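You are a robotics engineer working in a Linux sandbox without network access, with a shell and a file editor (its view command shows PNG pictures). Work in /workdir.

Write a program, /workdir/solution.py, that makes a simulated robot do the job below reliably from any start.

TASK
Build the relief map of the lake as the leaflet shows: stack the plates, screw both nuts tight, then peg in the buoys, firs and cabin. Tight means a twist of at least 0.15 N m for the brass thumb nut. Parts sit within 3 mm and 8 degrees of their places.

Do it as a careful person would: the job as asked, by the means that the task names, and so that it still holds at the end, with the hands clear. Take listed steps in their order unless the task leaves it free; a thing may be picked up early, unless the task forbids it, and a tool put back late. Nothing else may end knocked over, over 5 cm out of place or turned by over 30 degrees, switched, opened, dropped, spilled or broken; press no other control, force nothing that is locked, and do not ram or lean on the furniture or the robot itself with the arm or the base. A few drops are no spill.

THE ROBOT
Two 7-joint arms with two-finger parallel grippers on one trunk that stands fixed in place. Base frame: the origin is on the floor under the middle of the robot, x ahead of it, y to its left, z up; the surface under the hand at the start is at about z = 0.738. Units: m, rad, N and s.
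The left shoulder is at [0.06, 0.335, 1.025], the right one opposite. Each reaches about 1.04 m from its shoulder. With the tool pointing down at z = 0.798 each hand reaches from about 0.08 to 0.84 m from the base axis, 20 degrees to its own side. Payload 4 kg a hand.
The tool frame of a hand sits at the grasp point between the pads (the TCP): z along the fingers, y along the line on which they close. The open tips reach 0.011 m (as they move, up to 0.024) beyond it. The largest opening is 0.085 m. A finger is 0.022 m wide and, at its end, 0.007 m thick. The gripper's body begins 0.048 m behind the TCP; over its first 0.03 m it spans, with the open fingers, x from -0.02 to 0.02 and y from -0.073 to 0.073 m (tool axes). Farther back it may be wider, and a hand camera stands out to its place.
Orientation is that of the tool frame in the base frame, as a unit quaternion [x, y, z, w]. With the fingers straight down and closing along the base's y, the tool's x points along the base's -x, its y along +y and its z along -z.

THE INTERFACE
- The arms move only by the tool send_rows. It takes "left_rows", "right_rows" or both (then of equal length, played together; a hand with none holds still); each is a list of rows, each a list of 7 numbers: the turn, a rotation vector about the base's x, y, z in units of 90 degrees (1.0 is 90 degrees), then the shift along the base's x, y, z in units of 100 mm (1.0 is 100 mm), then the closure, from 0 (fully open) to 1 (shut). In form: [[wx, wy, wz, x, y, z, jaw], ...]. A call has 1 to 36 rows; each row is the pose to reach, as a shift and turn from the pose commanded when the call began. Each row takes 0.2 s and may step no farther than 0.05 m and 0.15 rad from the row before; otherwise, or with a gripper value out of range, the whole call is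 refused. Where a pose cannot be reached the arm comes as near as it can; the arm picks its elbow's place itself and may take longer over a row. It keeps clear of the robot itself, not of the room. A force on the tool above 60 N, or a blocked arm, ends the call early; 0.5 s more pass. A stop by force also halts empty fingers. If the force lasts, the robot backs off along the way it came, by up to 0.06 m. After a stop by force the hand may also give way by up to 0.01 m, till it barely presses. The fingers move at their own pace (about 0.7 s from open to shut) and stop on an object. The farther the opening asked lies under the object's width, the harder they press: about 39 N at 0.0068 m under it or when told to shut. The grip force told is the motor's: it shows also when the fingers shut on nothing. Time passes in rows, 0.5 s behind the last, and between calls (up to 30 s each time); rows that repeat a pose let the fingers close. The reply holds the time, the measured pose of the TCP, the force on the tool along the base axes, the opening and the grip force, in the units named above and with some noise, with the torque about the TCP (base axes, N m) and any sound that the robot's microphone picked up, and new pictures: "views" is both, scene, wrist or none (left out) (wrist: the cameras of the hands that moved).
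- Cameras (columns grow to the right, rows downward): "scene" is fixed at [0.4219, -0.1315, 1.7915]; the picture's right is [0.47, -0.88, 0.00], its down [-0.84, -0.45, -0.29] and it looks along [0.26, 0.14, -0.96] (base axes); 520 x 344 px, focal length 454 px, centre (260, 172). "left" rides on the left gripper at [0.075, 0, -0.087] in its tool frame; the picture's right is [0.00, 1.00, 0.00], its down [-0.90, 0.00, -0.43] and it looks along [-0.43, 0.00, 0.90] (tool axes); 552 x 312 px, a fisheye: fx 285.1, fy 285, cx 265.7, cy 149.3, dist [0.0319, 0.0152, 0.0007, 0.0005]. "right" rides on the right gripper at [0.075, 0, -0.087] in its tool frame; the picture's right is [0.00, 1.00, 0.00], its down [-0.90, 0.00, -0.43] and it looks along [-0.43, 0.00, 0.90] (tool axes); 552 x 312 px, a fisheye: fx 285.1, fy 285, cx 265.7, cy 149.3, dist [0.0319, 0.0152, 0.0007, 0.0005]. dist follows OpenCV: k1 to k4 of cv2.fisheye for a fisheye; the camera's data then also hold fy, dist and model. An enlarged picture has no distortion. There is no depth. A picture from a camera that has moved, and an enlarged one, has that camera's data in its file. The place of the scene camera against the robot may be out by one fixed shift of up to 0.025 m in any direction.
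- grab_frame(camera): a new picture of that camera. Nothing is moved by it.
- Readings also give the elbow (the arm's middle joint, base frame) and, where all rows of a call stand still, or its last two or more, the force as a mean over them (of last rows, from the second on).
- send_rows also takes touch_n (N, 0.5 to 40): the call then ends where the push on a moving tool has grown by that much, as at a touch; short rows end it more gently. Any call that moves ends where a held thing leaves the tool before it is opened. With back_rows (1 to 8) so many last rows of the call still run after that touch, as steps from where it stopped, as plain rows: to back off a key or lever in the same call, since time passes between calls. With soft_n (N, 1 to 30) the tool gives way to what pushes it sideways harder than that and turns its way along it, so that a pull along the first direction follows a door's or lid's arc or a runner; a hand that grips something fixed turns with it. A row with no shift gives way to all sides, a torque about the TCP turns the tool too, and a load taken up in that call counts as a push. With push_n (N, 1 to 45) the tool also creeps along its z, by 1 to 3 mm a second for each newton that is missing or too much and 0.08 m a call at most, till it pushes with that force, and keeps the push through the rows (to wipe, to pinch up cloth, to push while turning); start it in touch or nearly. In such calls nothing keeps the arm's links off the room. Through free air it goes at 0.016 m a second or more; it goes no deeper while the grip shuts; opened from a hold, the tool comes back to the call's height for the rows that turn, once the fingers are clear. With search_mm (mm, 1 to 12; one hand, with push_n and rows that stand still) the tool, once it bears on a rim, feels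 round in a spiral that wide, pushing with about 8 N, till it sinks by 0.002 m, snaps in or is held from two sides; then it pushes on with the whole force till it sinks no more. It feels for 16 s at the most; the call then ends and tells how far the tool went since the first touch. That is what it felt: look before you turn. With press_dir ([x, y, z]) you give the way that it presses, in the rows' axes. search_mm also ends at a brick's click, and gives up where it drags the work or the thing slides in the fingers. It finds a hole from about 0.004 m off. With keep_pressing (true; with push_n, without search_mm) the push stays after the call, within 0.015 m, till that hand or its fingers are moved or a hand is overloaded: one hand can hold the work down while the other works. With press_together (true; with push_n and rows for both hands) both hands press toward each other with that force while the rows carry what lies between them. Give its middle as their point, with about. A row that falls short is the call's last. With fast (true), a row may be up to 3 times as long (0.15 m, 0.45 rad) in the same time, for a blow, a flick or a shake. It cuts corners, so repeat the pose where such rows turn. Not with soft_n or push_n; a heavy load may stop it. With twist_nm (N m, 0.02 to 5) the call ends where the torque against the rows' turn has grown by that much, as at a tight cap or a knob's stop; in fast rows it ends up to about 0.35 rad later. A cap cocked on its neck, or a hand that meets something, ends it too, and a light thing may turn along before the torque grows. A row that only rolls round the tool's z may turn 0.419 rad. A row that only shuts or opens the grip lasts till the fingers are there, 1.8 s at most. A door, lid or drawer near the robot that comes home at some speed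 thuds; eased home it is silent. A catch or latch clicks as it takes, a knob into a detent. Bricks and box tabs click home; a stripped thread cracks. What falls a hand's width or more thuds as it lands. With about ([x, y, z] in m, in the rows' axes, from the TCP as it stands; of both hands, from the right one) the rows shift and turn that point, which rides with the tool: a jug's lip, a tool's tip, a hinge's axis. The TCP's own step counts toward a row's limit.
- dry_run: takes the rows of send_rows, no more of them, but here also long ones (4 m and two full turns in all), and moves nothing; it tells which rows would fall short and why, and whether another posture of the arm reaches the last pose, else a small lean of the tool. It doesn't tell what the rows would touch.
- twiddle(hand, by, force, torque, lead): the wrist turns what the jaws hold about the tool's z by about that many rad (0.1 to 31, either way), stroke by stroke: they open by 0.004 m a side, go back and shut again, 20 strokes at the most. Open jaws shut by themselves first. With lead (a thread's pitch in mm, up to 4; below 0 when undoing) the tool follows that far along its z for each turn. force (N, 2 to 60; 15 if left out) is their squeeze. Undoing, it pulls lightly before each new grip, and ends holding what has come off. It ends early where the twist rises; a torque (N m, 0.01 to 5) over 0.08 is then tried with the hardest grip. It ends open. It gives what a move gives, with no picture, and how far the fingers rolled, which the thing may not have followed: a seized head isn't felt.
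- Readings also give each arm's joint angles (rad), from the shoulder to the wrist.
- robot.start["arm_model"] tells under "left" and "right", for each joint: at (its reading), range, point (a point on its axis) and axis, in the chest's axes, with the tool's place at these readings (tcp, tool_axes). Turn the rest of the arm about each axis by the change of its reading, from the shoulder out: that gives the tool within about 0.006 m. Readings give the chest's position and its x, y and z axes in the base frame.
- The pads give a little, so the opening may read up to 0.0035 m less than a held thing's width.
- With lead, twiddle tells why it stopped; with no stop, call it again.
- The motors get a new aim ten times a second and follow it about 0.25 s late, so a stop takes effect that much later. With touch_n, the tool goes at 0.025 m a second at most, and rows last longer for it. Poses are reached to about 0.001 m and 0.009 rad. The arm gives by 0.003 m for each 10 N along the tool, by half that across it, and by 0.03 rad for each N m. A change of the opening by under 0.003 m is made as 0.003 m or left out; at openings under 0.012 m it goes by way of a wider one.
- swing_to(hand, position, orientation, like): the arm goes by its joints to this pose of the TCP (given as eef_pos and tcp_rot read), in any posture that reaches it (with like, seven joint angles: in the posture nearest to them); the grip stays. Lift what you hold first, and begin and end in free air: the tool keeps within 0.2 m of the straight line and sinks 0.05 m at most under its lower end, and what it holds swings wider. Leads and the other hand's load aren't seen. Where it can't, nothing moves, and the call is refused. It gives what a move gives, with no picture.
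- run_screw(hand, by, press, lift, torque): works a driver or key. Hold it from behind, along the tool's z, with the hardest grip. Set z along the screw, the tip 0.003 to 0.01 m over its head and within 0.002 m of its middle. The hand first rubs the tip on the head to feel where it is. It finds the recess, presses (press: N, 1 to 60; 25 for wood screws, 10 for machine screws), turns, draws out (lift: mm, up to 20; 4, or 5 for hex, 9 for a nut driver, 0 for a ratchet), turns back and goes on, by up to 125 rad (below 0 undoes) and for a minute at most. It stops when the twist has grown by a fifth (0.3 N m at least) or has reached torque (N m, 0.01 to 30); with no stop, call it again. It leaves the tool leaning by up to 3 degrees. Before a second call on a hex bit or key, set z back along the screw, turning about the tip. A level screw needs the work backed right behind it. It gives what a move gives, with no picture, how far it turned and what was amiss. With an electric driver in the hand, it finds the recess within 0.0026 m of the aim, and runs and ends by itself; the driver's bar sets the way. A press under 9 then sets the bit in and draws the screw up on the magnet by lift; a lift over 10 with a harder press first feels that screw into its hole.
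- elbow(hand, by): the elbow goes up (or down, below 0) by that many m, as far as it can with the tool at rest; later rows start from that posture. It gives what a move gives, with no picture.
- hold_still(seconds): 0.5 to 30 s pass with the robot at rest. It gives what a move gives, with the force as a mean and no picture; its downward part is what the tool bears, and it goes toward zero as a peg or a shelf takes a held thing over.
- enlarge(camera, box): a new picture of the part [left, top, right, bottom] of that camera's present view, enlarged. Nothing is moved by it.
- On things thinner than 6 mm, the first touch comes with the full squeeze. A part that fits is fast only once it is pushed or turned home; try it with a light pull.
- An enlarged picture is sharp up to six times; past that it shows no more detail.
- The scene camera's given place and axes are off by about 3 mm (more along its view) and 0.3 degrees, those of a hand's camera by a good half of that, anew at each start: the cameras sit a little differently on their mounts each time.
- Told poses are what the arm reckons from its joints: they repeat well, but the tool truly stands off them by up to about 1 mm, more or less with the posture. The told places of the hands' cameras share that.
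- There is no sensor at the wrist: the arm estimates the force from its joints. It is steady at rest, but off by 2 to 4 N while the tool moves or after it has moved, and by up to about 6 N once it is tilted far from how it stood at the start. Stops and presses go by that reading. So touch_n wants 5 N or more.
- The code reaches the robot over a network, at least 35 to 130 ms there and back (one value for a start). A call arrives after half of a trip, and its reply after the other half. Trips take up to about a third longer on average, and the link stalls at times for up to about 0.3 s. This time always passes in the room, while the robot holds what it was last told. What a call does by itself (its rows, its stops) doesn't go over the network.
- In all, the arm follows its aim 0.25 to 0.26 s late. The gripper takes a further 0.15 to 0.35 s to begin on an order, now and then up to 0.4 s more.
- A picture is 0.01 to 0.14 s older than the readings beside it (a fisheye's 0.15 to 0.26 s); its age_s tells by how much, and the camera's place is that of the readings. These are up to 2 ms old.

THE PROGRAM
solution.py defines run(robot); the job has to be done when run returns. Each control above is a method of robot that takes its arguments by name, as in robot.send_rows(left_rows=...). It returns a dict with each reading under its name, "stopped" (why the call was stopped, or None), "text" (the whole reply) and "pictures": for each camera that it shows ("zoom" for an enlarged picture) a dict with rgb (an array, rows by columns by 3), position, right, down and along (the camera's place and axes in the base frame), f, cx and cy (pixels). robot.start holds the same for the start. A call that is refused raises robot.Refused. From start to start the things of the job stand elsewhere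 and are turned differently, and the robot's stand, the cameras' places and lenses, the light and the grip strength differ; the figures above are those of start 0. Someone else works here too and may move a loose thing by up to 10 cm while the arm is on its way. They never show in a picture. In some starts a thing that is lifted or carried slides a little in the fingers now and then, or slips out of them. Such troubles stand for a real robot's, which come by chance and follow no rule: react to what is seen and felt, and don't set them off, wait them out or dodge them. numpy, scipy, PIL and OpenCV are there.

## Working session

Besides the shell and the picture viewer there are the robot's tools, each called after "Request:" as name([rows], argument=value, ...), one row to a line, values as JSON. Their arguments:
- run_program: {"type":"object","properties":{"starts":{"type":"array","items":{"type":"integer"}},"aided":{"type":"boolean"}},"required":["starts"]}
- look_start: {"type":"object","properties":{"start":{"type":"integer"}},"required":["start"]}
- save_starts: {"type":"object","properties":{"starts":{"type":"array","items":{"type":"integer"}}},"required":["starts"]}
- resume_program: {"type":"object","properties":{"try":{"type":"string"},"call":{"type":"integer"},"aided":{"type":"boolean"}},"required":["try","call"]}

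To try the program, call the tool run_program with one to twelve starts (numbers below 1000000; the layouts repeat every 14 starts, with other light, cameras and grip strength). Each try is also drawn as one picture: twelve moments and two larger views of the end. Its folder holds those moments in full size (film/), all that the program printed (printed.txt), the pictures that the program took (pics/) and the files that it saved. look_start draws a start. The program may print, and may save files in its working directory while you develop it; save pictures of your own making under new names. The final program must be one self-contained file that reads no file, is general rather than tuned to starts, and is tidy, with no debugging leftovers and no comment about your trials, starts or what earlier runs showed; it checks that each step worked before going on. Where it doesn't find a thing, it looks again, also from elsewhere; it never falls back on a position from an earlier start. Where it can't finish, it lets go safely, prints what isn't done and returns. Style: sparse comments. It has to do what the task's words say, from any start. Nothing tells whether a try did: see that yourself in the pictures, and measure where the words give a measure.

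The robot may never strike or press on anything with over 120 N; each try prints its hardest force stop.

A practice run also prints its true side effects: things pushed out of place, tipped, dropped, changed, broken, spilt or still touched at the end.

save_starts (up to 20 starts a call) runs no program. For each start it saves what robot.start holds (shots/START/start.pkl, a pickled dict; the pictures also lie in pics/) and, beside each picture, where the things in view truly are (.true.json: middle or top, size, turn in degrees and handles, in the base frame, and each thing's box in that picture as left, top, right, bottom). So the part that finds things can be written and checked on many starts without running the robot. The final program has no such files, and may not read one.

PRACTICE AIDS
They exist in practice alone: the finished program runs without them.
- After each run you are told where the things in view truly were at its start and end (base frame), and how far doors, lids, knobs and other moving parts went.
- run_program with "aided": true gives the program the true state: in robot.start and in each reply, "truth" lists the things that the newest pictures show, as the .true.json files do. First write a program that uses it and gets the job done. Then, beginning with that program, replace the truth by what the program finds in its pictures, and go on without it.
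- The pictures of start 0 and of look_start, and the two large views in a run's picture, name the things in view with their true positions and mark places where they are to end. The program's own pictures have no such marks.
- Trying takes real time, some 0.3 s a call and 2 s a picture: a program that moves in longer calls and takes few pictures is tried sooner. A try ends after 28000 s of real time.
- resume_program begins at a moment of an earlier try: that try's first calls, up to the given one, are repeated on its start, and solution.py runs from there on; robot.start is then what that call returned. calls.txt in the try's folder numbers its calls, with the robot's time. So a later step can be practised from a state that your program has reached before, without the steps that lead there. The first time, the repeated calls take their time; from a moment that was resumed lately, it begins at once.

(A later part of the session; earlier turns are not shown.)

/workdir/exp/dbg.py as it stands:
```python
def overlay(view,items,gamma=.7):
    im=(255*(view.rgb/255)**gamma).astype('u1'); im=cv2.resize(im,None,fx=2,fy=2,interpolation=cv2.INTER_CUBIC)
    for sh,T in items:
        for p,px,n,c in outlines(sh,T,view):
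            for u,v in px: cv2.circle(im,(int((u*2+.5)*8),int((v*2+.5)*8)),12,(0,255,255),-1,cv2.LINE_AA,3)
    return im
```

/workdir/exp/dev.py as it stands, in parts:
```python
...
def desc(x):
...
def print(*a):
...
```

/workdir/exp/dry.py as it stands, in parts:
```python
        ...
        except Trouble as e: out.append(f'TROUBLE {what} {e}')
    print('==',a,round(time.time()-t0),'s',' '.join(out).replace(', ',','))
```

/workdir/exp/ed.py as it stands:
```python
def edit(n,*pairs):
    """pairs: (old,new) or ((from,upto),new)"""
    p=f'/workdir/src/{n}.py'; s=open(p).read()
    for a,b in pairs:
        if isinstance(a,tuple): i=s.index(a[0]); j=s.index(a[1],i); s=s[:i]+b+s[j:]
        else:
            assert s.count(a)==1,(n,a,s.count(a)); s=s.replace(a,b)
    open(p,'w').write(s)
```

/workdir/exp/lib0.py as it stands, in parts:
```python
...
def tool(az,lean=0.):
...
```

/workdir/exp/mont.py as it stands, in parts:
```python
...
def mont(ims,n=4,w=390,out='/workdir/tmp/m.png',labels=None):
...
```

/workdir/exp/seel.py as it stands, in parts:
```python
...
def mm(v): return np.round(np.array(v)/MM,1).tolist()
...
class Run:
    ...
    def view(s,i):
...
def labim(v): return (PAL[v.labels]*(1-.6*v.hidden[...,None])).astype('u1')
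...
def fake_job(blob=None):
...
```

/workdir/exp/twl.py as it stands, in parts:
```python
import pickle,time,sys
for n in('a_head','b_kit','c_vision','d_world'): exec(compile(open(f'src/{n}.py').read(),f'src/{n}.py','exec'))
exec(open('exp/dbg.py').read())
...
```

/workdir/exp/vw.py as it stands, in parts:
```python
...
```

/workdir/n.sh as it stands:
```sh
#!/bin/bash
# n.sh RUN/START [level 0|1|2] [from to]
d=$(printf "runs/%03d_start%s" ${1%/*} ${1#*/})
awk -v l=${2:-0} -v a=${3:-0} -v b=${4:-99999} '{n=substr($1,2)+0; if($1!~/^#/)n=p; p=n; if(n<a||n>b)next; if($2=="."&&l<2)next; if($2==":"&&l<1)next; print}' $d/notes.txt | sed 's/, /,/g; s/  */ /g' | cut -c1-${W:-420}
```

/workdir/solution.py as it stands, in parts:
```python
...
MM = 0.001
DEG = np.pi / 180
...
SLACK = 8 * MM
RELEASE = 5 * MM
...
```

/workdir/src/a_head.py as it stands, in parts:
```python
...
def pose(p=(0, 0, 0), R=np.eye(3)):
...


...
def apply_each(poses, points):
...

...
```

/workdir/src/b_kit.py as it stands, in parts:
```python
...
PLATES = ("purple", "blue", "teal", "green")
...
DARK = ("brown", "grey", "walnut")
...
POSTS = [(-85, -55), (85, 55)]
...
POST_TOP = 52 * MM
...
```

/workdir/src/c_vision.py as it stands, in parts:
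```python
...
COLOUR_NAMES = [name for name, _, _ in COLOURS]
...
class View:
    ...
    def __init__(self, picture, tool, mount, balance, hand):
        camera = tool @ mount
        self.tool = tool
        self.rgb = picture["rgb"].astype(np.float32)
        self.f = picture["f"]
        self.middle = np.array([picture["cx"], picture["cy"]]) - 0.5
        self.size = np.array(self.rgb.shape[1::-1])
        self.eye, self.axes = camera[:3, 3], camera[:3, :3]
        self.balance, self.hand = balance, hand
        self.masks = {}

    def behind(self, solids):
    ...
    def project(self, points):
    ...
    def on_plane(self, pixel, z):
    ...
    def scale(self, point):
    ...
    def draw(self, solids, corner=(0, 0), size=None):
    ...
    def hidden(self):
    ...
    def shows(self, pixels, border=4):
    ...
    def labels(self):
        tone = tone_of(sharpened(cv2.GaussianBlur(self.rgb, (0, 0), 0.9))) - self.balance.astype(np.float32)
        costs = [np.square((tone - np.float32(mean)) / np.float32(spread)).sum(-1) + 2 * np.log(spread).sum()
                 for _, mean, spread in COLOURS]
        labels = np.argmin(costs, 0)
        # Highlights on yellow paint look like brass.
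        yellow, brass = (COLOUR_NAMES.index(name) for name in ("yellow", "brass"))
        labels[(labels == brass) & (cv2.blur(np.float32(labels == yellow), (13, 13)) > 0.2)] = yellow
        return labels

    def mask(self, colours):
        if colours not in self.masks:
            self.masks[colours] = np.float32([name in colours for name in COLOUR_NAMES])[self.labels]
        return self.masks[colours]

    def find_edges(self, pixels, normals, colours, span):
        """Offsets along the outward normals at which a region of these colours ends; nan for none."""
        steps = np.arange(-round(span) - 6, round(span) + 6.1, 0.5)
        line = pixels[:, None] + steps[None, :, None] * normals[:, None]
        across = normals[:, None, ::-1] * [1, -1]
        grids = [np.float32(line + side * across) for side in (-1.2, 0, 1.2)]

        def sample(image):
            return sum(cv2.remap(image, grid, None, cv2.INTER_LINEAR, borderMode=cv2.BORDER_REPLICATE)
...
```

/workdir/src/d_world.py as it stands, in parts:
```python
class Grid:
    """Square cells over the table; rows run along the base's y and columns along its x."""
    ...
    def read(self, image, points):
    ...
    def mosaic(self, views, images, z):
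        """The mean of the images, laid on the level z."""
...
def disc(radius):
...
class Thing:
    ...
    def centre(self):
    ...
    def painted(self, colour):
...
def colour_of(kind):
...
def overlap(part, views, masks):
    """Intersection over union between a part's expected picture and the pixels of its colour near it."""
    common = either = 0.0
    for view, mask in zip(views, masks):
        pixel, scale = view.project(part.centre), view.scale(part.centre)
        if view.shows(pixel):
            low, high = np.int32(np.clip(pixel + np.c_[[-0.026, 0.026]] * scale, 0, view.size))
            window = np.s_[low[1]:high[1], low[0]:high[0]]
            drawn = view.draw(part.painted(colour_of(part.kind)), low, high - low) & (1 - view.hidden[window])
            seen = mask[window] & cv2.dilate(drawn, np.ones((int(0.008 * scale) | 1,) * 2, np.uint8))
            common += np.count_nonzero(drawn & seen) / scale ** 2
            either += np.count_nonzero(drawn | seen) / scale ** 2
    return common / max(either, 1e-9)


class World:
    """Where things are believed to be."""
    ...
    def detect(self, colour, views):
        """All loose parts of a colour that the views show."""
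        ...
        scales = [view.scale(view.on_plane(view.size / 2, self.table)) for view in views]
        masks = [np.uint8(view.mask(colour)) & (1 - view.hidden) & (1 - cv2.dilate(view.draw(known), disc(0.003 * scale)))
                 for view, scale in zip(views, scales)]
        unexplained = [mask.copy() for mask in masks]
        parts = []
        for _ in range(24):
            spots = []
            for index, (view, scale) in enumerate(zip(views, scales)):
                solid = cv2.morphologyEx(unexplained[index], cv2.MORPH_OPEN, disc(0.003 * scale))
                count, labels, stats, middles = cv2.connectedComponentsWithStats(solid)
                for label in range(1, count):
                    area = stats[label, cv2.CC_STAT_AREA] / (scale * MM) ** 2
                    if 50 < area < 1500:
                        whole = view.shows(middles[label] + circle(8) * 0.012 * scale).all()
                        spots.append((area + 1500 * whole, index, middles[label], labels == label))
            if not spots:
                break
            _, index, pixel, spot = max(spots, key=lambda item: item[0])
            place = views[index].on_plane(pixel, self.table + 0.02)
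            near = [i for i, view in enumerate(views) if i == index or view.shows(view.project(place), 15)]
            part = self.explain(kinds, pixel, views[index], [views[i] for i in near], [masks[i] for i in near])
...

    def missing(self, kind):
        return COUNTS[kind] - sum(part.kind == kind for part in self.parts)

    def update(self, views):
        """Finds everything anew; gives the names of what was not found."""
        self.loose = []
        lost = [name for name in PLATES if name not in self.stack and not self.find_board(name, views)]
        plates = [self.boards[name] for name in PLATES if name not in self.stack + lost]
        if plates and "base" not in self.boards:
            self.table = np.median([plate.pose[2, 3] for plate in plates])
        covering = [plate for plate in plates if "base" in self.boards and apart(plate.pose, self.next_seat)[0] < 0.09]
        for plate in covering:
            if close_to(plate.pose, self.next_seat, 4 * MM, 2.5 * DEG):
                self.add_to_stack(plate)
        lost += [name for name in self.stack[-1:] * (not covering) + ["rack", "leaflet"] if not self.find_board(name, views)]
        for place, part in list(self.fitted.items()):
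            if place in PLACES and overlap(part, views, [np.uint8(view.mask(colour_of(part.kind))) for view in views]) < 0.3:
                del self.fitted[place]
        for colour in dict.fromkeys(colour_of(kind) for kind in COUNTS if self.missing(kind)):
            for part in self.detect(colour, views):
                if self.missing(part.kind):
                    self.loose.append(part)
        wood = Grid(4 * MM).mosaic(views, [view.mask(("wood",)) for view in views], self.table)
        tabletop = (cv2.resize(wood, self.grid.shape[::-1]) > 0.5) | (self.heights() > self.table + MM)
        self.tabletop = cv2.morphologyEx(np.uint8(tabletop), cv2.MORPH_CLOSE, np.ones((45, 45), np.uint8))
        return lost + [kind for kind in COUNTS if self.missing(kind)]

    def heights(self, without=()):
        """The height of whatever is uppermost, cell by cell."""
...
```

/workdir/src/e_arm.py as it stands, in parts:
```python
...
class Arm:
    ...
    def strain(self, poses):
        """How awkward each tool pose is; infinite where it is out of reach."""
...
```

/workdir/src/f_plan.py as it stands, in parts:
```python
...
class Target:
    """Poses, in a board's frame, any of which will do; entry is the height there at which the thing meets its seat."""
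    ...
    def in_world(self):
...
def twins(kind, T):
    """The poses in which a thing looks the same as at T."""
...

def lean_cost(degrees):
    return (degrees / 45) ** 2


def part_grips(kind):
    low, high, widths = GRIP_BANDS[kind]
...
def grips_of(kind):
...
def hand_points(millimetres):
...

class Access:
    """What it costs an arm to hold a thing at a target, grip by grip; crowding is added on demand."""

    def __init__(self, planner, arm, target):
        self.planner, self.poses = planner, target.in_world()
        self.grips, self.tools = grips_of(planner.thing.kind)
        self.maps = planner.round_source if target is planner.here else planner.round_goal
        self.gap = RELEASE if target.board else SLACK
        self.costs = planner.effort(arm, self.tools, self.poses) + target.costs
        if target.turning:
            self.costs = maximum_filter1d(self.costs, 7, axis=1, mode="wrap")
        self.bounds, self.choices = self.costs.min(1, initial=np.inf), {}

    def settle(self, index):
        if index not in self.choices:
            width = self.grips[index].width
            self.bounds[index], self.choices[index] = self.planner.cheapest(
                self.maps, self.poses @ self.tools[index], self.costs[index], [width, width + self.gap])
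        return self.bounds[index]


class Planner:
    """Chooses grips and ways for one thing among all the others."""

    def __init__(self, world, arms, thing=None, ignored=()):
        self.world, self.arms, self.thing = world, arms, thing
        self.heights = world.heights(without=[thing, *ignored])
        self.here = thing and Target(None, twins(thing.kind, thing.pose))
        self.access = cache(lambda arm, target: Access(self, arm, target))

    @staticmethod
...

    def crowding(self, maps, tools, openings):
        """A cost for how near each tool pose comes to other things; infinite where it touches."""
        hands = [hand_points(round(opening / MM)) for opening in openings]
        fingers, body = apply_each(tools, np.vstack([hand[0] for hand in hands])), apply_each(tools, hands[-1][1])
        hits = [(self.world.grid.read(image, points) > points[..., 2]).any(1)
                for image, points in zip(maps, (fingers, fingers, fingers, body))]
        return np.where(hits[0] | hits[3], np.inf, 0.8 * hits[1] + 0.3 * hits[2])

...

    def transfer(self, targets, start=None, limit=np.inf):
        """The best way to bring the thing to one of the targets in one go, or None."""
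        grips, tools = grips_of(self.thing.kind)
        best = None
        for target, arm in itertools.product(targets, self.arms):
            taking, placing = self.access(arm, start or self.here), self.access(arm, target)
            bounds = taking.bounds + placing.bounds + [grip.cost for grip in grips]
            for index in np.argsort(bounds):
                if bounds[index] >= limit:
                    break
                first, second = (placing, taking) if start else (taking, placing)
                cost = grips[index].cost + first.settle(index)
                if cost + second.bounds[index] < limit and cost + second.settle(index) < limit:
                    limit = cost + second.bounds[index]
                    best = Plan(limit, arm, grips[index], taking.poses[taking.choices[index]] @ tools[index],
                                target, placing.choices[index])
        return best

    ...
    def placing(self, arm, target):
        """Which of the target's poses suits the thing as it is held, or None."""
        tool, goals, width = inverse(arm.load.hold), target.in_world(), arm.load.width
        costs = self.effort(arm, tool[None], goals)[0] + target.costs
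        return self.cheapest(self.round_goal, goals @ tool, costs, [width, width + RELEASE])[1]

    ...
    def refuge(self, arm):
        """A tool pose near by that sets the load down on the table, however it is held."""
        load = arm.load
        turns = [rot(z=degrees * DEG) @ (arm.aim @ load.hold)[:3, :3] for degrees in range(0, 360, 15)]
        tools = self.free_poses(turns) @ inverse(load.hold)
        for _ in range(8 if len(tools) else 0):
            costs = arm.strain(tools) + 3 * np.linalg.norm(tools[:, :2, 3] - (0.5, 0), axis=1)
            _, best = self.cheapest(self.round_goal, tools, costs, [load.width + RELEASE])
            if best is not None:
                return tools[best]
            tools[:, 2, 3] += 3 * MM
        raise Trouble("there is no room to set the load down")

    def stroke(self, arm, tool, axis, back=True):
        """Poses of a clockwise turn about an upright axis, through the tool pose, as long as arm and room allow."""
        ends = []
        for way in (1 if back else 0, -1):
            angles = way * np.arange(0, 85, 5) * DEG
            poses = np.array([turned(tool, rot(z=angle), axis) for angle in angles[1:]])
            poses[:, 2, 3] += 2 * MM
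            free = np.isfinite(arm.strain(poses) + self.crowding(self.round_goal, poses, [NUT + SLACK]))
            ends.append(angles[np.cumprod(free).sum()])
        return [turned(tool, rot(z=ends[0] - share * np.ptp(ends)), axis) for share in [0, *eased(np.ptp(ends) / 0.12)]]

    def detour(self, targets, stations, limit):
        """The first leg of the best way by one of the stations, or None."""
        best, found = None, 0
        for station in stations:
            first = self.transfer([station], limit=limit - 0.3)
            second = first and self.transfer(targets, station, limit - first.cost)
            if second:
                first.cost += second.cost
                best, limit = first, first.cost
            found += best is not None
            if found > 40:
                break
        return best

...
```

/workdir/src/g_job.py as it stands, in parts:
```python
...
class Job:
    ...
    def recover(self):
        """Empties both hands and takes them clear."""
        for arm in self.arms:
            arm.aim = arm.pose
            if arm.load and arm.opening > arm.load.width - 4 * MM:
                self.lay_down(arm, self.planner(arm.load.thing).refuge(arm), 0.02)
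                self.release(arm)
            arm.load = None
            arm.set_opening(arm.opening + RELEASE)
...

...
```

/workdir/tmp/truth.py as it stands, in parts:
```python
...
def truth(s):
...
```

View /workdir/start0/pics/000_scene.png

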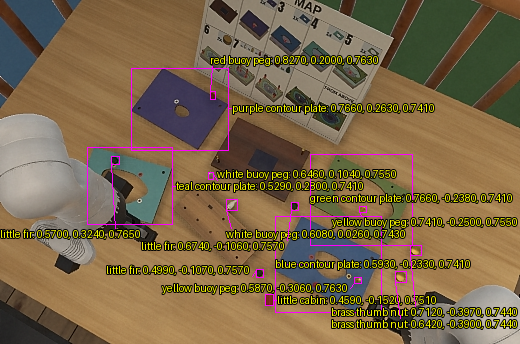

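```bash
cd /workdir && cat > tmp/e.py <<'EOF'
exec(open('exp/ed.py').read())
edit('f_plan',
(('class Access:','class Planner:'),'''def crowding(maps, tools, openings):
    """A cost for how near each tool pose comes to other things; infinite where it touches."""
    hands = [hand_points(round(opening / MM)) for opening in openings]
    fingers, body = apply_each(tools, np.vstack([hand[0] for hand in hands])), apply_each(tools, hands[-1][1])
    hits = [(World.grid.read(image, points) > points[..., 2]).any(1)
            for image, points in zip(maps, (fingers, fingers, fingers, body))]
    return np.where(hits[0] | hits[3], np.inf, 0.8 * hits[1] + 0.3 * hits[2])


def cheapest(maps, tools, costs, openings):
    """The least of the costs once crowding is added, and its index."""
    best = (np.inf, None)
    order = np.argsort(costs)[:np.isfinite(costs).sum()]
    for begin in range(0, len(order), 12):
        batch = order[begin:begin + 12]
        if costs[batch[0]] >= best[0]:
            break
        totals = costs[batch] + crowding(maps, tools[batch], openings)
        if totals.min() < best[0]:
            best = (totals.min(), batch[np.argmin(totals)])
    return best


def effort(arm, tools_on_thing, poses):
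    """The cost of reaching a thing, for each grip and each of its poses."""
    if len(poses) > 48:
        return np.hstack([effort(arm, tools_on_thing, half) for half in np.array_split(poses, 2)])
    upward = np.einsum("pi,gij->gpj", poses[:, 2, :3], tools_on_thing[:, :3, :3])
    lean = np.arctan2(upward[..., 0], -upward[..., 2]) / DEG
    grip, place = np.nonzero((abs(upward[..., 1]) < 0.25) & (lean > -51) & (lean < 62))
    costs = np.full(lean.shape, np.inf)
    if len(grip):
        costs[grip, place] = arm.strain(poses[place] @ tools_on_thing[grip]) + ((lean[grip, place] - 5) / 64) ** 2
    return costs


class Access:
    """What it costs an arm to hold a thing at a target, grip by grip; crowding is added on demand."""

    def __init__(self, arm, kind, target, maps, gaps):
        self.poses, self.maps, self.gaps = target.in_world(), maps, np.array(gaps)
        self.grips, self.tools = grips_of(kind)
        self.costs = np.float32(effort(arm, self.tools, self.poses) + target.costs)
        if target.turning:
            self.costs = maximum_filter1d(self.costs, 7, axis=1, mode="wrap")
        self.bounds, self.choices = self.costs.min(1, initial=np.inf), {}

    def settle(self, index):
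        if index not in self.choices:
            self.bounds[index], self.choices[index] = cheapest(
                self.maps, self.poses @ self.tools[index], self.costs[index], self.grips[index].width + self.gaps)
        return self.bounds[index]


'''),
('''def lean_cost(degrees):
    return (degrees / 45) ** 2


''',''),
('''        self.access = cache(lambda arm, target: Access(self, arm, target))
''','''        self.accesses = {}
'''),
(('    def crowding(self','    def transfer('),'''    def access(self, arm, target):
        kind = self.thing.kind
        if (arm, target) not in self.accesses:
            if target is self.here:
                maps, gaps = self.round_source, [SLACK] if kind in PLATES else [0, SLACK]
            else:
                maps, gaps = self.round_goal, [0, RELEASE if target.board else SLACK]
            self.accesses[arm, target] = Access(arm, kind, target, maps, gaps)
        return self.accesses[arm, target]

'''),
('costs = self.effort(arm, tool[None]','costs = effort(arm, tool[None]'),
('return self.cheapest(self.round_goal, goals','return cheapest(self.round_goal, goals'),
('_, best = self.cheapest(','_, best = cheapest('),
('+ self.crowding(self.round_goal','+ crowding(self.round_goal'),
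('''            found += best is not None
''','''            for arm in self.arms:
                del self.accesses[arm, station]
            found += best is not None
'''),
)
EOF
python3 tmp/e.py && sed -i "s/    print('==',a,round(time.time()-t0),'s',/    print('==',a,round(time.time()-t0),'s',__import__('resource').getrusage(0).ru_maxrss\/\/1024,'MB',/" exp/dry.py && (LIM=2.6 python3 exp/dry.py 18/2:1 18/1:1 18/4:1 18/5:1 & LIM=2.6 python3 exp/dry.py 18/8:1 18/10:1 18/11:1; wait)
```

```text
== 18/8:1 68 s 218 MB . . . purple@[762,301,744][left c1.6 g0.1 w52 h-95 l5 -> base [679,27] h-93 l5] . blue@[557,-206,744][right c1.6 g0.7 w41 h-99 l5 -> base [673,24] h87 l5] teal@[500,336,744][left c0.9 g0.2 w27 h29 l0 -> base [666,27] h87 l-0] green@[742,-206,743][right c0.9 g0.2 w13 h93 l4 -> base [659,27] h87 l5] . . . . . . . . . . . .
== 18/10:1 66 s 327 MB . purple@[787,291,745][left c2.4 g0.6 w52 h-88 l5 -> base [703,23] h-92 l4] . blue@[572,-250,747][right c2.4 g1.2 w41 h87 l5 -> base [697,20] h88 l6] . teal@[585,282,746][left c1.7 g0.7 w28 h64 l-5 -> base [690,22] h88 l-4] green@[786,-287,747][right c1.6 g0.7 w13 h5 l5 -> base [683,22] h88 l6] . TROUBLE (85,55) there is no way to grip the nut . . . . red@[850,47,747][left c3.2 g0.6 w12 h-0 l25 -> teal [779,-3] h-32 l25] . . . TROUBLE ('fir','green',(-90,-24)) there is no way to grip the fir TROUBLE ('cabin','green',(82,-55)) no cabin is to be seen
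== 18/11:1 84 s 327 MB . purple@[741,312,735][left c1.9 g0.1 w52 h-100 l6 -> base [697,17] h-89 l5] . blue@[571,-247,735][right c1.7 g0.7 w41 h91 l5 -> base [692,13] h91 l5] . teal@[492,257,735][left c1.0 g0.3 w27 h14 l-5 -> base [685,17] h91 l-5] green@[732,-240,735][right c1.1 g0.3 w13 h90 l5 -> base [678,17] h91 l5] . . . . . . . . . . fir@[748,-265,747]tilt105[right c5.6 g1.8 w16 h159 l-45 -> table [580,-145] h-15 l60] . .
== 18/2:1 99 s 321 MB . . purple@[764,380,744][left c1.5 g0.1 w52 h-93 l0 -> base [684,97] h-89 l-0] . blue@[555,-141,744][left c0.6 g0.1 w40 h-61 l-0 -> base [678,99] h-89 l-0] teal@[455,390,744][left c1.7 g0.2 w27 h69 l-0 -> base [672,98] h91 l0] . fir@[656,-155,756]tilt105[right c0.5 g0.5 w16 h40 l5 -> table [320,-14] h55 l5] fir@[317,-18,756]tilt105[right c5.1 g1.8 w16 h55 l-45 -> table [420,-51] h90 l60] green@[759,-122,745][right c1.8 g0.6 w13 h88 l10 -> base [665,95] h91 l10] . . . . . . . . . . . . .
== 18/1:1 68 s 321 MB purple@[773,363,743][left c1.5 g0.1 w52 h-94 l-0 -> base [679,109] h-92 l-0] . blue@[456,-160,743][left c1.4 g0.7 w41 h17 l-5 -> base [673,107] h-92 l-5] . teal@[537,374,743][left c1.4 g0.7 w28 h78 l-5 -> base [667,110] h88 l-5] . green@[766,-133,742][right c2.7 g0.6 w13 h101 l10 -> base [659,108] h88 l10] . . . . . . white@[568,228,749]tilt90[left c3.3 g1.7 w12 h-109 l60 -> rack [519,127] h-23 l-30] . red@[537,382,749]tilt90[left c3.3 g1.7 w12 h93 l60 -> rack [519,127] h-23 l-30] . yellow@[650,316,749]tilt90[left c2.8 g1.7 w12 h-4 l60 -> rack [519,127] h-23 l-30] . . . . .
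== 18/4:1 62 s 321 MB . . purple@[735,443,734][left c1.5 g0.1 w52 h-84 l0 -> base [685,201] h-85 l0] . blue@[474,-64,734][left c0.8 g0.2 w40 h-126 l5 -> base [679,204] h-85 l5] . . teal@[505,506,733][left c0.8 g0.2 w27 h-44 l-0 -> base [672,201] h-85 l0] green@[732,-79,735][left c1.7 g0.7 w13 h-81 l10 -> base [665,207] h-85 l10] . . . . . . . . . . . .
== 18/5:1 71 s 321 MB . . purple@[751,364,734][left c1.5 g0.1 w52 h-93 l0 -> base [671,77] h-88 l0] . . blue@[528,-169,734][left c1.1 g0.7 w41 h-63 l5 -> base [665,78] h-88 l5] teal@[528,375,735][left c0.8 g0.2 w27 h90 l0 -> base [658,77] h-88 l0] . . green@[724,-136,734][right c1.8 g0.8 w14 h88 l5 -> base [652,73] h92 l5] . . . . . white@[835,-67,734][right c3.1 g1.6 w12 h16 l20 -> teal [684,34] h2 l20] . . . . . .
```

```bash
cd /workdir && cat > tmp/e.py <<'EOF'
exec(open('exp/ed.py').read())
edit('c_vision',
('''        self.masks = {}
''',''),
('labels = np.argmin(costs, 0)','labels = np.uint8(np.argmin(costs, 0))'),
(('        if colours not in self.masks:','    def find_edges'),'''        return cv2.LUT(self.labels, np.resize(np.float32([name in colours for name in COLOUR_NAMES]), 256))

'''))
EOF
python3 tmp/e.py; W=900 ./n.sh 18/10 0 0 60; python3 tmp/truth.py | sed -n '21,22p'; python3 exp/vw.py 1 900 18/10:f0
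```

```text
#0 RECOVER
--- 10 16
purpleP 0.786,0.292,0.746 y-88; blueP 0.572,-0.250,0.746 y-93; tealP 0.585,0.283,0.746 y-116; greenP 0.787,-0.286,0.746 y-175; red 0.795,0.377,0.754; red 0.851,0.047,0.746; yellow 0.685,0.256,0.746; yellow 0.616,0.259,0.754; white 0.650,-0.057,0.746; white 0.460,0.245,0.746; fir 0.670,0.303,0.754; fir 0.604,-0.345,0.754; fir 0.464,0.101,0.746; cabin 0.661,-0.192,0.745 y170 TILT86; nut 0.689,-0.453,0.746; nut 0.555,-0.396,0.746
```

View /workdir/tmp/m.png

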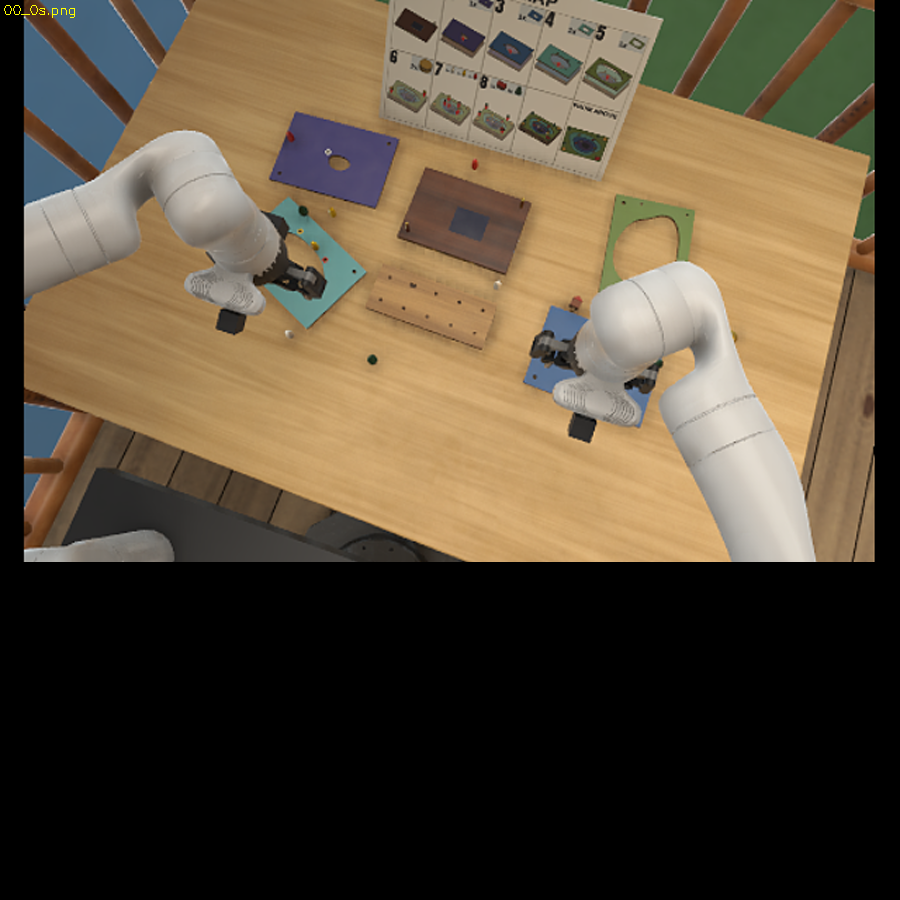

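```bash
cd /workdir && cat > tmp/a.py <<'EOF'
exec(open('/workdir/exp/seel.py').read())
r=Run('18/10'); c,blob=r.L['states'][1]; job=fake_job(blob); w=job.world
print(c,w.table,*map(desc,list(w.boards.values())+w.loose))
ids=[i for i,v in enumerate(r.L['views']) if v[2]<=c]
fits=[f for f in r.L['fits'] if f[0]!='pads']
pad={i for f in r.L['fits'] if f[0]=='pads' for i in f[3]}
ids=[i for i in ids if i not in pad and i+1 not in pad]
V=[r.view(i) for i in ids]; print(len(V))
ex=World.explain
def e2(s,k,p,v,vs,m):
    x=ex(s,k,p,v,vs,m); print(mm(v.on_plane(p,s.table+.012)),desc(x) if x else None, x and x.score); return x
World.explain=e2
w.detect(('red',),V)
P=np.array([.661,-.192,.755]); ims=[]
for v in V:
    p=v.project(P)
    if v.shows(p,30):
        x,y=np.int32(p); ims+=[cv2.resize(I[y-30:y+30,x-30:x+30].astype('u1'),(240,240),interpolation=0) for I in (v.rgb,labim(v))]
mont(ims[:12],6,1200)
for post in POSTS:
  t=Target(w.boards['base'],twins('nut',pose(np.r_[post,44]*MM)),entry=POST_TOP,turning=True)
  print(mm(t.in_world()[0,:3,3]))
  for a in job.arms:
    g,tl=grips_of('nut'); c=effort(a,tl,t.in_world()); print(a.side,c.min(),maximum_filter1d(c,7,axis=1,mode='wrap').min(), np.isfinite(c).sum(1).max())
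EOF
python3 tmp/a.py
```

```text
66 0.7465177748131302 purple@[787, 291, 745] blue@[572, -250, 747] teal@[585, 282, 746] green@[786, -287, 747] base@[747, 31, 748] rack@[582, 37, 747] leaflet@[894, 35, 747] white@[462, 245, 747] white@[649, -57, 747] red@[795, 376, 753] red@[850, 47, 747] yellow@[617, 259, 754] yellow@[686, 256, 747] fir@[603, -345, 754] fir@[465, 100, 747] fir@[1046, -635, 759]tilt105 nut@[688, -452, 747] nut@[962, -772, 758]tilt90
36
[851.8, 43.3, 758.5] red@[850, 47, 747] 0.8385852889248251
[794.7, 381.3, 758.5] red@[795, 376, 753] 0.8434903125212352
[669.3, -197.7, 758.5] cabin@[647, -194, 755]tilt86 0.348367676036083
[694.6, 117.4, 793.1]
left 0.000208384186945898 0.06012127285242714 21
right 0.05942279775569497 0.32698325068293693 9
[799.4, -55.8, 791.3]
left 0.1498768104535684 0.8992575562241976 8
right 0.058412195557008065 0.41611251827987294 8
```

View /workdir/tmp/m.png

```text
read_image /workdir/tmp/m.png failed: ret.returncode=1, ret.stderr=b'convert: the picture is 7200x1200 pixels; each side may be at most 4096\n'
```

```bash
cd /workdir && sed -i 's/mont(ims\[:12\],6,1200)/mont(ims[:12],6,200)/' tmp/a.py && python3 tmp/a.py >/dev/null
```

```text
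(no output)
```

View /workdir/tmp/m.png

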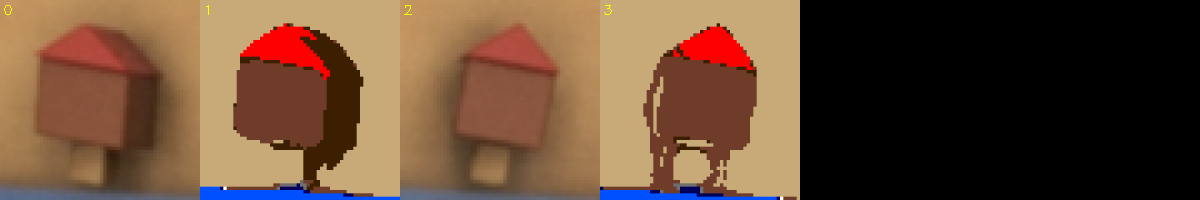

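```bash
cd /workdir && grep -h "refused" runs/018_start*/notes.txt | cut -c1-330 | sort | uniq -c | sort -rn | head -5; grep -h "swing_to" runs/018_start4/notes.txt | cut -c1-120 | head; grep -n "refused" runs/018_start4/notes.txt | head -1 | cut -c1-30
```

```text
      1 #356 TROUBLE swing_to was refused: it found no way there; nothing moved
      1 #329 TROUBLE swing_to was refused: it found no way there; nothing moved
      1 #327 TROUBLE swing_to was refused: it found no way there; nothing moved
      1 #325 TROUBLE swing_to was refused: it found no way there; nothing moved
      1 #323 TROUBLE swing_to was refused: it found no way there; nothing moved
#3   . r swing_to  t 9.9 [560.4, -300.1, 1069.8] F [-0.2, -1.1, 0.0] T [0.21, -0.1, -0.1] w 85.0 0.2 
#15   . l swing_to  t 30.9 [559.9, 299.9, 1069.9] F [-0.2, -1.0, -0.9] T [0.43, 0.27, 0.08] w 85.0 0.1 
#173   . l swing_to  t 317.2 [689.6, 205.5, 858.3] F [-1.0, -0.6, -2.8] T [-0.07, 0.14, 0.07] w 61.2 0.0 
#241   . l swing_to  t 452.4 [739.8, 211.1, 853.0] F [-1.7, -0.1, -1.1] T [0.21, 0.08, 0.0] w 85.0 0.0 
#245 TROUBLE swing_to was refused: it found no way there; nothing moved
#321 TROUBLE swing_to was refused: it found no way there; nothing moved
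#323 TROUBLE swing_to was refused: it found no way there; nothing moved
#325 TROUBLE swing_to was refused: it found no way there; nothing moved
#327 TROUBLE swing_to was refused: it found no way there; nothing moved
#329 TROUBLE swing_to was refused: it found no way there; nothing moved
272:#245 TROUBLE swing_to was 
```

```bash
cd /workdir && cat > tmp/e.py <<'EOF'
exec(open('exp/ed.py').read())
edit('d_world',
(('            drawn = view.draw(part.painted(colour_of','            seen = mask[window]'),
'''            drawn, walls = (view.draw(part.painted(colour), low, high - low) & (1 - view.hidden[window])
                            for colour in (colour_of(part.kind), DARK))
            if walls.any():
                dark = np.uint8(view.mask(DARK + ("red",))[window])
                either += np.count_nonzero(walls > dark) / scale ** 2 / 2
                drawn &= 1 - (dark > mask[window]) * cv2.dilate(walls, disc(0.002 * scale))
'''),
('''                    if 50 < area < 1500:''','''                    if 40 < area < 1500 and self.grid.read(self.tabletop, view.on_plane(middles[label], self.table + 0.02)):'''),
(('        wood = Grid(4 * MM)','        return lost + [kind'),''),
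('''        for place, part in list(self.fitted.items()):''','''        self.map_table(views)
        for place, part in list(self.fitted.items()):'''),
('''    def missing(self, kind):''','''    def map_table(self, views):
        wood = Grid(4 * MM).mosaic(views, [view.mask(("wood",)) for view in views], self.table)
        bare = np.uint8((cv2.resize(wood, self.grid.shape[::-1]) > 0.5) | (self.heights() > self.table + MM))
        _, areas = cv2.connectedComponents(cv2.morphologyEx(bare, cv2.MORPH_CLOSE, np.ones((55, 55), np.uint8)))
        self.tabletop = np.uint8(areas == np.bincount(areas[areas > 0], minlength=2).argmax())

    def missing(self, kind):'''))
EOF
python3 tmp/e.py; cat > exp/sv.py <<'EOF'
"""sv.py RUN/START ... : redo first survey offline (first 12 views), compare with truth"""
exec(open('/workdir/exp/seel.py').read())
sys.path.insert(0,'/workdir/tmp'); from truth import truth
for a in sys.argv[1:]:
    r=Run(a); c,_=r.L['states'][1]
    pad={i for f in r.L['fits'] if f[0]=='pads' for i in f[3]}
    ids=[i for i,v in enumerate(r.L['views']) if v[2]<=c and i not in pad and i+1 not in pad][:int(os.environ.get('N',12))]
    w=World(.738); t=time.process_time(); lost=w.update([r.view(i) for i in ids])
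    T=[t_ for t_ in truth(int(a.split('/')[1])%14) if 'plate' not in t_['name']]
    err=[min(np.linalg.norm(p.centre[:2]-t_['centre'][:2]) for t_ in T if p.kind in t_['name'])/MM for p in w.loose]
    print(a,len(ids),f'{time.process_time()-t:.0f}s',__import__('resource').getrusage(0).ru_maxrss//1024,'MB',lost,' '.join(f"{p.kind[0]}{'' if p.upright else 'L'}{p.score:.2f}/{e:.0f}" for p,e in zip(w.loose,err)))
EOF
(python3 exp/sv.py 18/10 18/1 18/2 18/4 & python3 exp/sv.py 18/5 18/8 18/11; N=36 python3 exp/sv.py 18/10; wait)
```

```text
18/5 12 10s 259 MB [] w0.90/2 w0.76/1 c0.91/2 r0.86/2 r0.82/2 y0.90/4 y0.87/1 f0.94/2 f0.92/1 f0.91/2 n0.83/1 n0.82/1
18/8 12 9s 268 MB [] w0.90/1 w0.85/1 c0.91/1 r0.85/1 r0.84/1 y0.91/2 y0.82/1 f0.92/0 f0.91/2 f0.90/1 n0.87/1 n0.86/1
18/11 12 9s 269 MB [] w0.90/1 w0.88/1 c0.93/1 r0.85/0 r0.75/3 y0.85/1 y0.80/1 f0.93/1 f0.89/2 fL0.81/5 n0.90/1 n0.88/2
18/10 12 10s 258 MB ['cabin'] w0.89/1 w0.79/1 r0.87/1 r0.87/1 y0.88/1 y0.79/1 f0.96/2 f0.91/2 f0.90/1 n0.60/4 n0.60/3
18/1 12 9s 268 MB [] w0.90/1 wL0.81/5 c0.91/1 r0.82/1 rL0.77/3 y0.90/2 yL0.77/2 f0.91/1 f0.91/1 f0.89/1 n0.90/2 n0.88/1
18/2 12 9s 273 MB [] w0.89/1 w0.87/2 c0.91/2 r0.88/2 r0.85/3 y0.92/4 y0.84/1 f0.92/1 f0.92/2 fL0.82/6 n0.88/3 n0.86/2
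18/4 12 9s 273 MB [] w0.90/2 w0.89/2 c0.92/1 r0.86/2 r0.83/1 y0.89/1 y0.79/1 f0.92/1 f0.90/1 f0.89/1 n0.87/1 n0.84/1
18/10 36 27s 379 MB [] w0.84/2 w0.82/1 r0.84/1 r0.84/1 cL0.52/3 y0.76/1 y0.73/2 f0.91/1 f0.89/2 f0.80/2 n0.77/1 n0.46/5
```

```bash
cd /workdir && cat > exp/crop.py <<'EOF'
"""crop.py RUN/START x,y,z ... : crops of first-survey views (or calls A-B via env C) round points"""
exec(open('/workdir/exp/seel.py').read())
r=Run(sys.argv[1]); lo,hi=map(int,os.environ.get('C',f"0-{r.L['states'][1][0]}").split('-'))
pad={i for f in r.L['fits'] if f[0]=='pads' for i in f[3]}
ids=[i for i,v in enumerate(r.L['views']) if lo<=v[2]<=hi and i not in pad and i+1 not in pad]; V=[r.view(i) for i in ids]; ims=[];lab=[]
for a in sys.argv[2:]:
    P=np.array(eval(a))*MM
    for i,v in zip(ids,V):
        p=v.project(P); h=int(v.scale(P)*float(os.environ.get('R',.025)))
        if np.all((p>0)&(p<552)):
            ims.append(np.hstack([cv2.resize(cv2.getRectSubPix(I.astype('u1'),(2*h,2*h),tuple(np.round(p).astype(float))),(150,150),interpolation=0) for I in (v.rgb,labim(v))])); cv2.putText(ims[-1],str(i),(2,12),0,.45,(255,255,0))
ims=ims[:16]; ims+=[ims[0]*0]*(-len(ims)%4); cv2.imwrite('/workdir/tmp/m.png',np.vstack([np.hstack(ims[i:i+4]) for i in range(0,len(ims),4)])[...,::-1])
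EOF
python3 exp/crop.py 18/10 689,-453,754 555,-396,754; cat > tmp/a.py <<'EOF'
exec(open('/workdir/exp/seel.py').read())
r=Run('18/10'); c,blob=r.L['states'][1]; job=fake_job(blob); w=job.world
ids=[i for i,v in enumerate(r.L['views']) if v[2]<=c]
pad={i for f in r.L['fits'] if f[0]=='pads' for i in f[3]}
V=[r.view(i) for i in ids if i not in pad and i+1 not in pad][:12]
ex=World.explain
def e2(s,k,p,v,vs,m):
    x=ex(s,k,p,v,vs,m); print(len(vs),mm(v.on_plane(p,s.table+.012)),desc(x) if x else None, x and x.score, x and x.pose[:3,:3].round(2).tolist()); return x
World.explain=e2
w.detect(('red',),V)
EOF
python3 tmp/a.py
```

```text
1 [851.8, 43.3, 758.5] red@[851, 47, 747] 0.8615611192930781 [[1.0, -0.02, -0.0], [0.02, 1.0, 0.0], [0.0, -0.0, 1.0]]
1 [795.1, 377.6, 758.5] red@[795, 376, 753] 0.8727272727272726 [[1.0, 0.0, -0.0], [-0.0, 1.0, -0.0], [0.0, 0.0, 1.0]]
```

View /workdir/tmp/m.png

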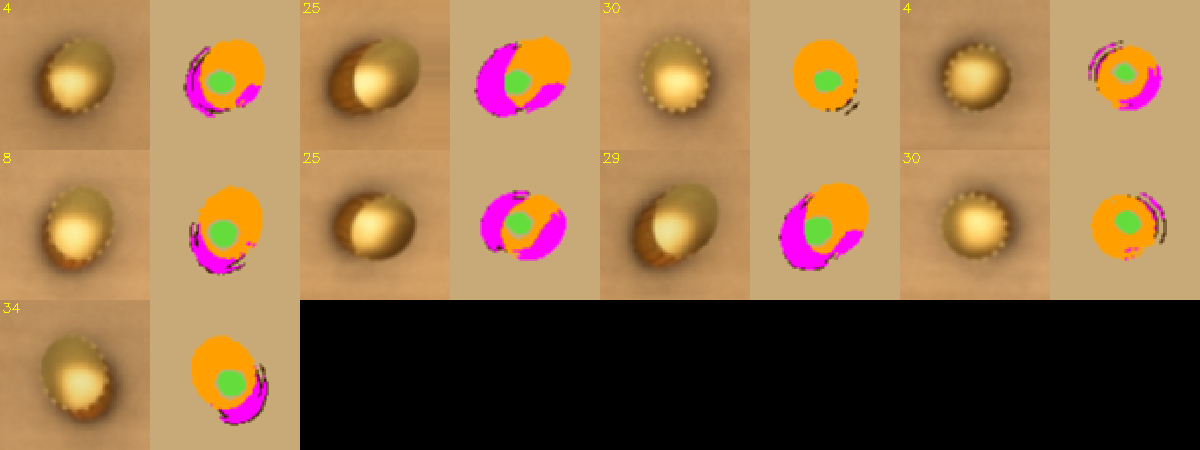

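```bash
cd /workdir && cat > tmp/e.py <<'EOF'
exec(open('exp/ed.py').read())
edit('c_vision',
(('        # Highlights on yellow','        labels[(labels == brass)'),'''        wood, green, yellow, brass, knurl = map(COLOUR_NAMES.index, ("wood", "green", "yellow", "brass", "knurl"))
        # Highlights on brass lose their colour, and those on yellow paint look like brass.
        count, glares = cv2.connectedComponents(np.uint8((tone[..., 2] > 5.1) & np.isin(labels, (wood, green))))
        rims = np.int32(cv2.dilate(np.float32(glares), np.ones((5, 5))))[glares == 0]
        votes = np.bincount(rims, np.isin(labels, (yellow, brass, knurl))[glares == 0] - 0.4, count)
        labels[(glares > 0) & (votes[glares] > 0)] = brass
'''))
edit('d_world',('cv2.MORPH_OPEN, disc(0.003 * scale))','cv2.MORPH_OPEN, disc(0.002 * scale))'))
EOF
python3 tmp/e.py; (python3 exp/sv.py 18/10 18/1 18/2 18/4 & python3 exp/sv.py 18/5 18/8 18/11 11/0 11/9; N=36 python3 exp/sv.py 18/10; wait); ./n.sh 18/4 2 168 174 | cut -c1-150;  ./n.sh 18/4 2 238 246 | cut -c1-150
```

```text
18/10 12 10s 259 MB [] w0.89/1 w0.79/1 r0.87/1 r0.87/1 cL0.55/3 y0.88/1 y0.79/1 f0.96/2 f0.91/2 f0.90/1 n0.90/1 n0.86/1
18/1 12 9s 271 MB [] w0.90/1 wL0.81/5 c0.91/1 r0.82/1 rL0.77/3 y0.90/2 yL0.77/3 f0.91/1 f0.91/1 f0.89/1 n0.90/2 n0.88/1
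18/2 12 9s 271 MB [] w0.89/1 w0.87/2 c0.91/2 r0.88/2 r0.85/3 y0.92/4 y0.84/1 f0.92/1 f0.92/2 fL0.82/6 n0.88/3 n0.86/2
18/4 12 9s 271 MB [] w0.90/2 w0.89/2 c0.92/1 r0.86/2 r0.83/1 y0.89/1 y0.79/1 f0.92/1 f0.90/1 f0.89/2 n0.87/1 n0.84/1
18/5 12 10s 259 MB [] w0.90/2 w0.76/1 c0.91/2 r0.86/2 r0.82/2 y0.90/4 y0.87/1 f0.94/2 f0.92/1 f0.91/2 n0.83/1 n0.82/1
18/8 12 10s 268 MB [] w0.90/1 w0.85/1 c0.91/1 r0.85/1 r0.84/1 y0.91/2 y0.82/1 f0.92/0 f0.91/2 f0.91/1 n0.87/1 n0.86/0
18/11 12 10s 268 MB [] w0.90/1 w0.88/1 c0.93/1 r0.85/0 r0.72/2 y0.85/1 y0.80/1 f0.93/1 f0.90/2 fL0.81/5 n0.90/1 n0.88/2
11/0 12 10s 268 MB [] w0.88/1 wL0.72/1 c0.91/1 r0.86/1 r0.83/1 y0.83/1 y0.82/1 f0.91/1 f0.90/1 f0.90/0 n0.82/1 n0.81/1
11/9 12 11s 268 MB [] w0.89/1 w0.87/0 c0.91/2 r0.86/1 r0.85/0 y0.86/1 y0.80/1 f0.92/1 f0.91/1 f0.89/0 n0.87/1 n0.78/1
18/10 36 29s 380 MB [] w0.84/2 w0.82/1 r0.84/1 r0.84/1 cL0.61/3 y0.76/1 y0.73/2 f0.91/1 f0.89/2 f0.80/2 n0.89/1 n0.86/0
#168 . l rows19 t 310.3 [657.9,197.3,820.2] F [-0.9,0.4,-1.8] T [-0.16,-0.04,0.1] w 85.0 0.1 
#170 . l rows8 t 312.6 [717.8,202.9,820.4] F [0.6,-0.1,-0.9] T [0.04,0.13,0.18] w 85.0 0.2 
#171 : fit 72 fit_board purple [86,87] q0.54 d[0.8,0.9,-1.5] r[0.5,0.4,-0.3]
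#171 TAKE purple@[732,217,748] [left c2.0 g1.1 w54 h-85 l20 -> base [685,204] h-85 l20]
#172 . l rows12 t 316.1 [685.4,202.1,817.7] F [0.1,-1.5,0.0] T [0.45,0.21,0.01] w 61.2 0.1 
#173 . l swing_to t 317.2 [689.6,205.5,858.3] F [-1.0,-0.6,-2.8] T [-0.07,0.14,0.07] w 61.2 0.0 
#174 . l rows8 t 319.4 [689.1,205.5,817.4] F [-0.4,-1.7,0.4] T [0.31,0.26,0.24] w 61.2 0.1 
#239 . l rows10 t 426.7 [300.3,420.1,1030.1] F [0.4,0.4,0.3] T [0.14,0.2,0.07] w 85.0 0.1 
#239 : fit 96 fit_board purple [89,90,91,92,93,94,95,96,97,98,99,100,101,102,103,104,105,106,107,108,109,110,111,112,113,114,115,116,117,118,119,120,1
#239 : fit 97 search_board purple [89,90,91,92,101,103,107,108,109,110,120,122] q0.97 d[-0.2,-1.4,13.5] r[-0.2,-0.1,-0.4]
#239 : fit 98 search_board purple [89,90,91,92,101,103,107,108,109,110,120,122] q0.75 d[-0.2,-1.4,13.4] r[-0.2,-0.0,-0.4]
#239 : fit 99 fit_board blue [89,90,91,92,93,94,95,96,97,98,99,100,101,102,103,104,105,106,107,108,109,110,111,112,113,114,115,116,117,118,119,120,121
#239 : fit 100 fit_board teal [89,90,91,92,93,94,95,96,97,98,99,100,101,102,103,104,105,106,107,108,109,110,111,112,113,114,115,116,117,118,119,120,12
#239 : fit 101 fit_board green [89,90,91,92,93,94,95,96,97,98,99,100,101,102,103,104,105,106,107,108,109,110,111,112,113,114,115,116,117,118,119,120,1
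#239 : fit 102 fit_board base [89,90,91,92,93,94,95,96,97,98,99,100,101,102,103,104,105,106,107,108,109,110,111,112,113,114,115,116,117,118,119,120,12
#239 : fit 103 search_board base [116] q0.18 d[3.5,2.3,-0.1] r[-0.0,-0.0,1.2]
#239 : fit 104 search_board base [116] q0.18 d[3.5,2.3,-0.1] r[-0.0,-0.0,1.2]
#239 : fit 105 fit_board rack [89,90,91,92,93,94,95,96,97,98,99,100,101,102,103,104,105,106,107,108,109,110,111,112,113,114,115,116,117,118,119,120,12
#239 : fit 106 fit_board leaflet [89,90,91,92,93,94,95,96,97,98,99,100,101,102,103,104,105,106,107,108,109,110,111,112,113,114,115,116,117,118,119,120
#239 survey = (base) 36s
#239 : state 7
#239 world 0.7346 purple@[732,215,748]tilt55 blue@[474,-65,734] teal@[505,506,733] green@[733,-78,735] base@[727,216,735] rack@[563,201,734] leaflet@[
#239 STACK purple
#239 plan purple@[732,215,748]tilt55 = [left c2.6 g0.5 w64 h-87 l2 -> base [765,212] h-85 l5] 0s
#240 . l rows21 t 450.5 [716.0,209.5,812.9] F [-1.4,0.3,0.5] T [-0.13,-0.02,0.21] w 85.0 0.0 
#241 . l swing_to t 452.4 [739.8,211.1,853.0] F [-1.7,-0.1,-1.1] T [0.21,0.08,0.0] w 85.0 0.0 
#242 . l rows7 t 454.3 [739.9,210.0,814.1] F [-1.1,-1.1,0.0] T [0.12,-0.15,0.17] w 85.0 0.0 
#244 . l rows8 t 456.6 [780.8,213.1,808.9] F [-1.8,-0.8,0.7] T [-0.09,-0.13,0.13] w 85.0 0.1 
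#245 TROUBLE swing_to was refused: it found no way there; nothing moved
#245 RECOVER
#246 . l rows2 t 457.6 [780.8,213.1,809.0] F [-1.9,-0.7,0.7] T [-0.1,-0.14,0.13] w 85.0 0.0 
```

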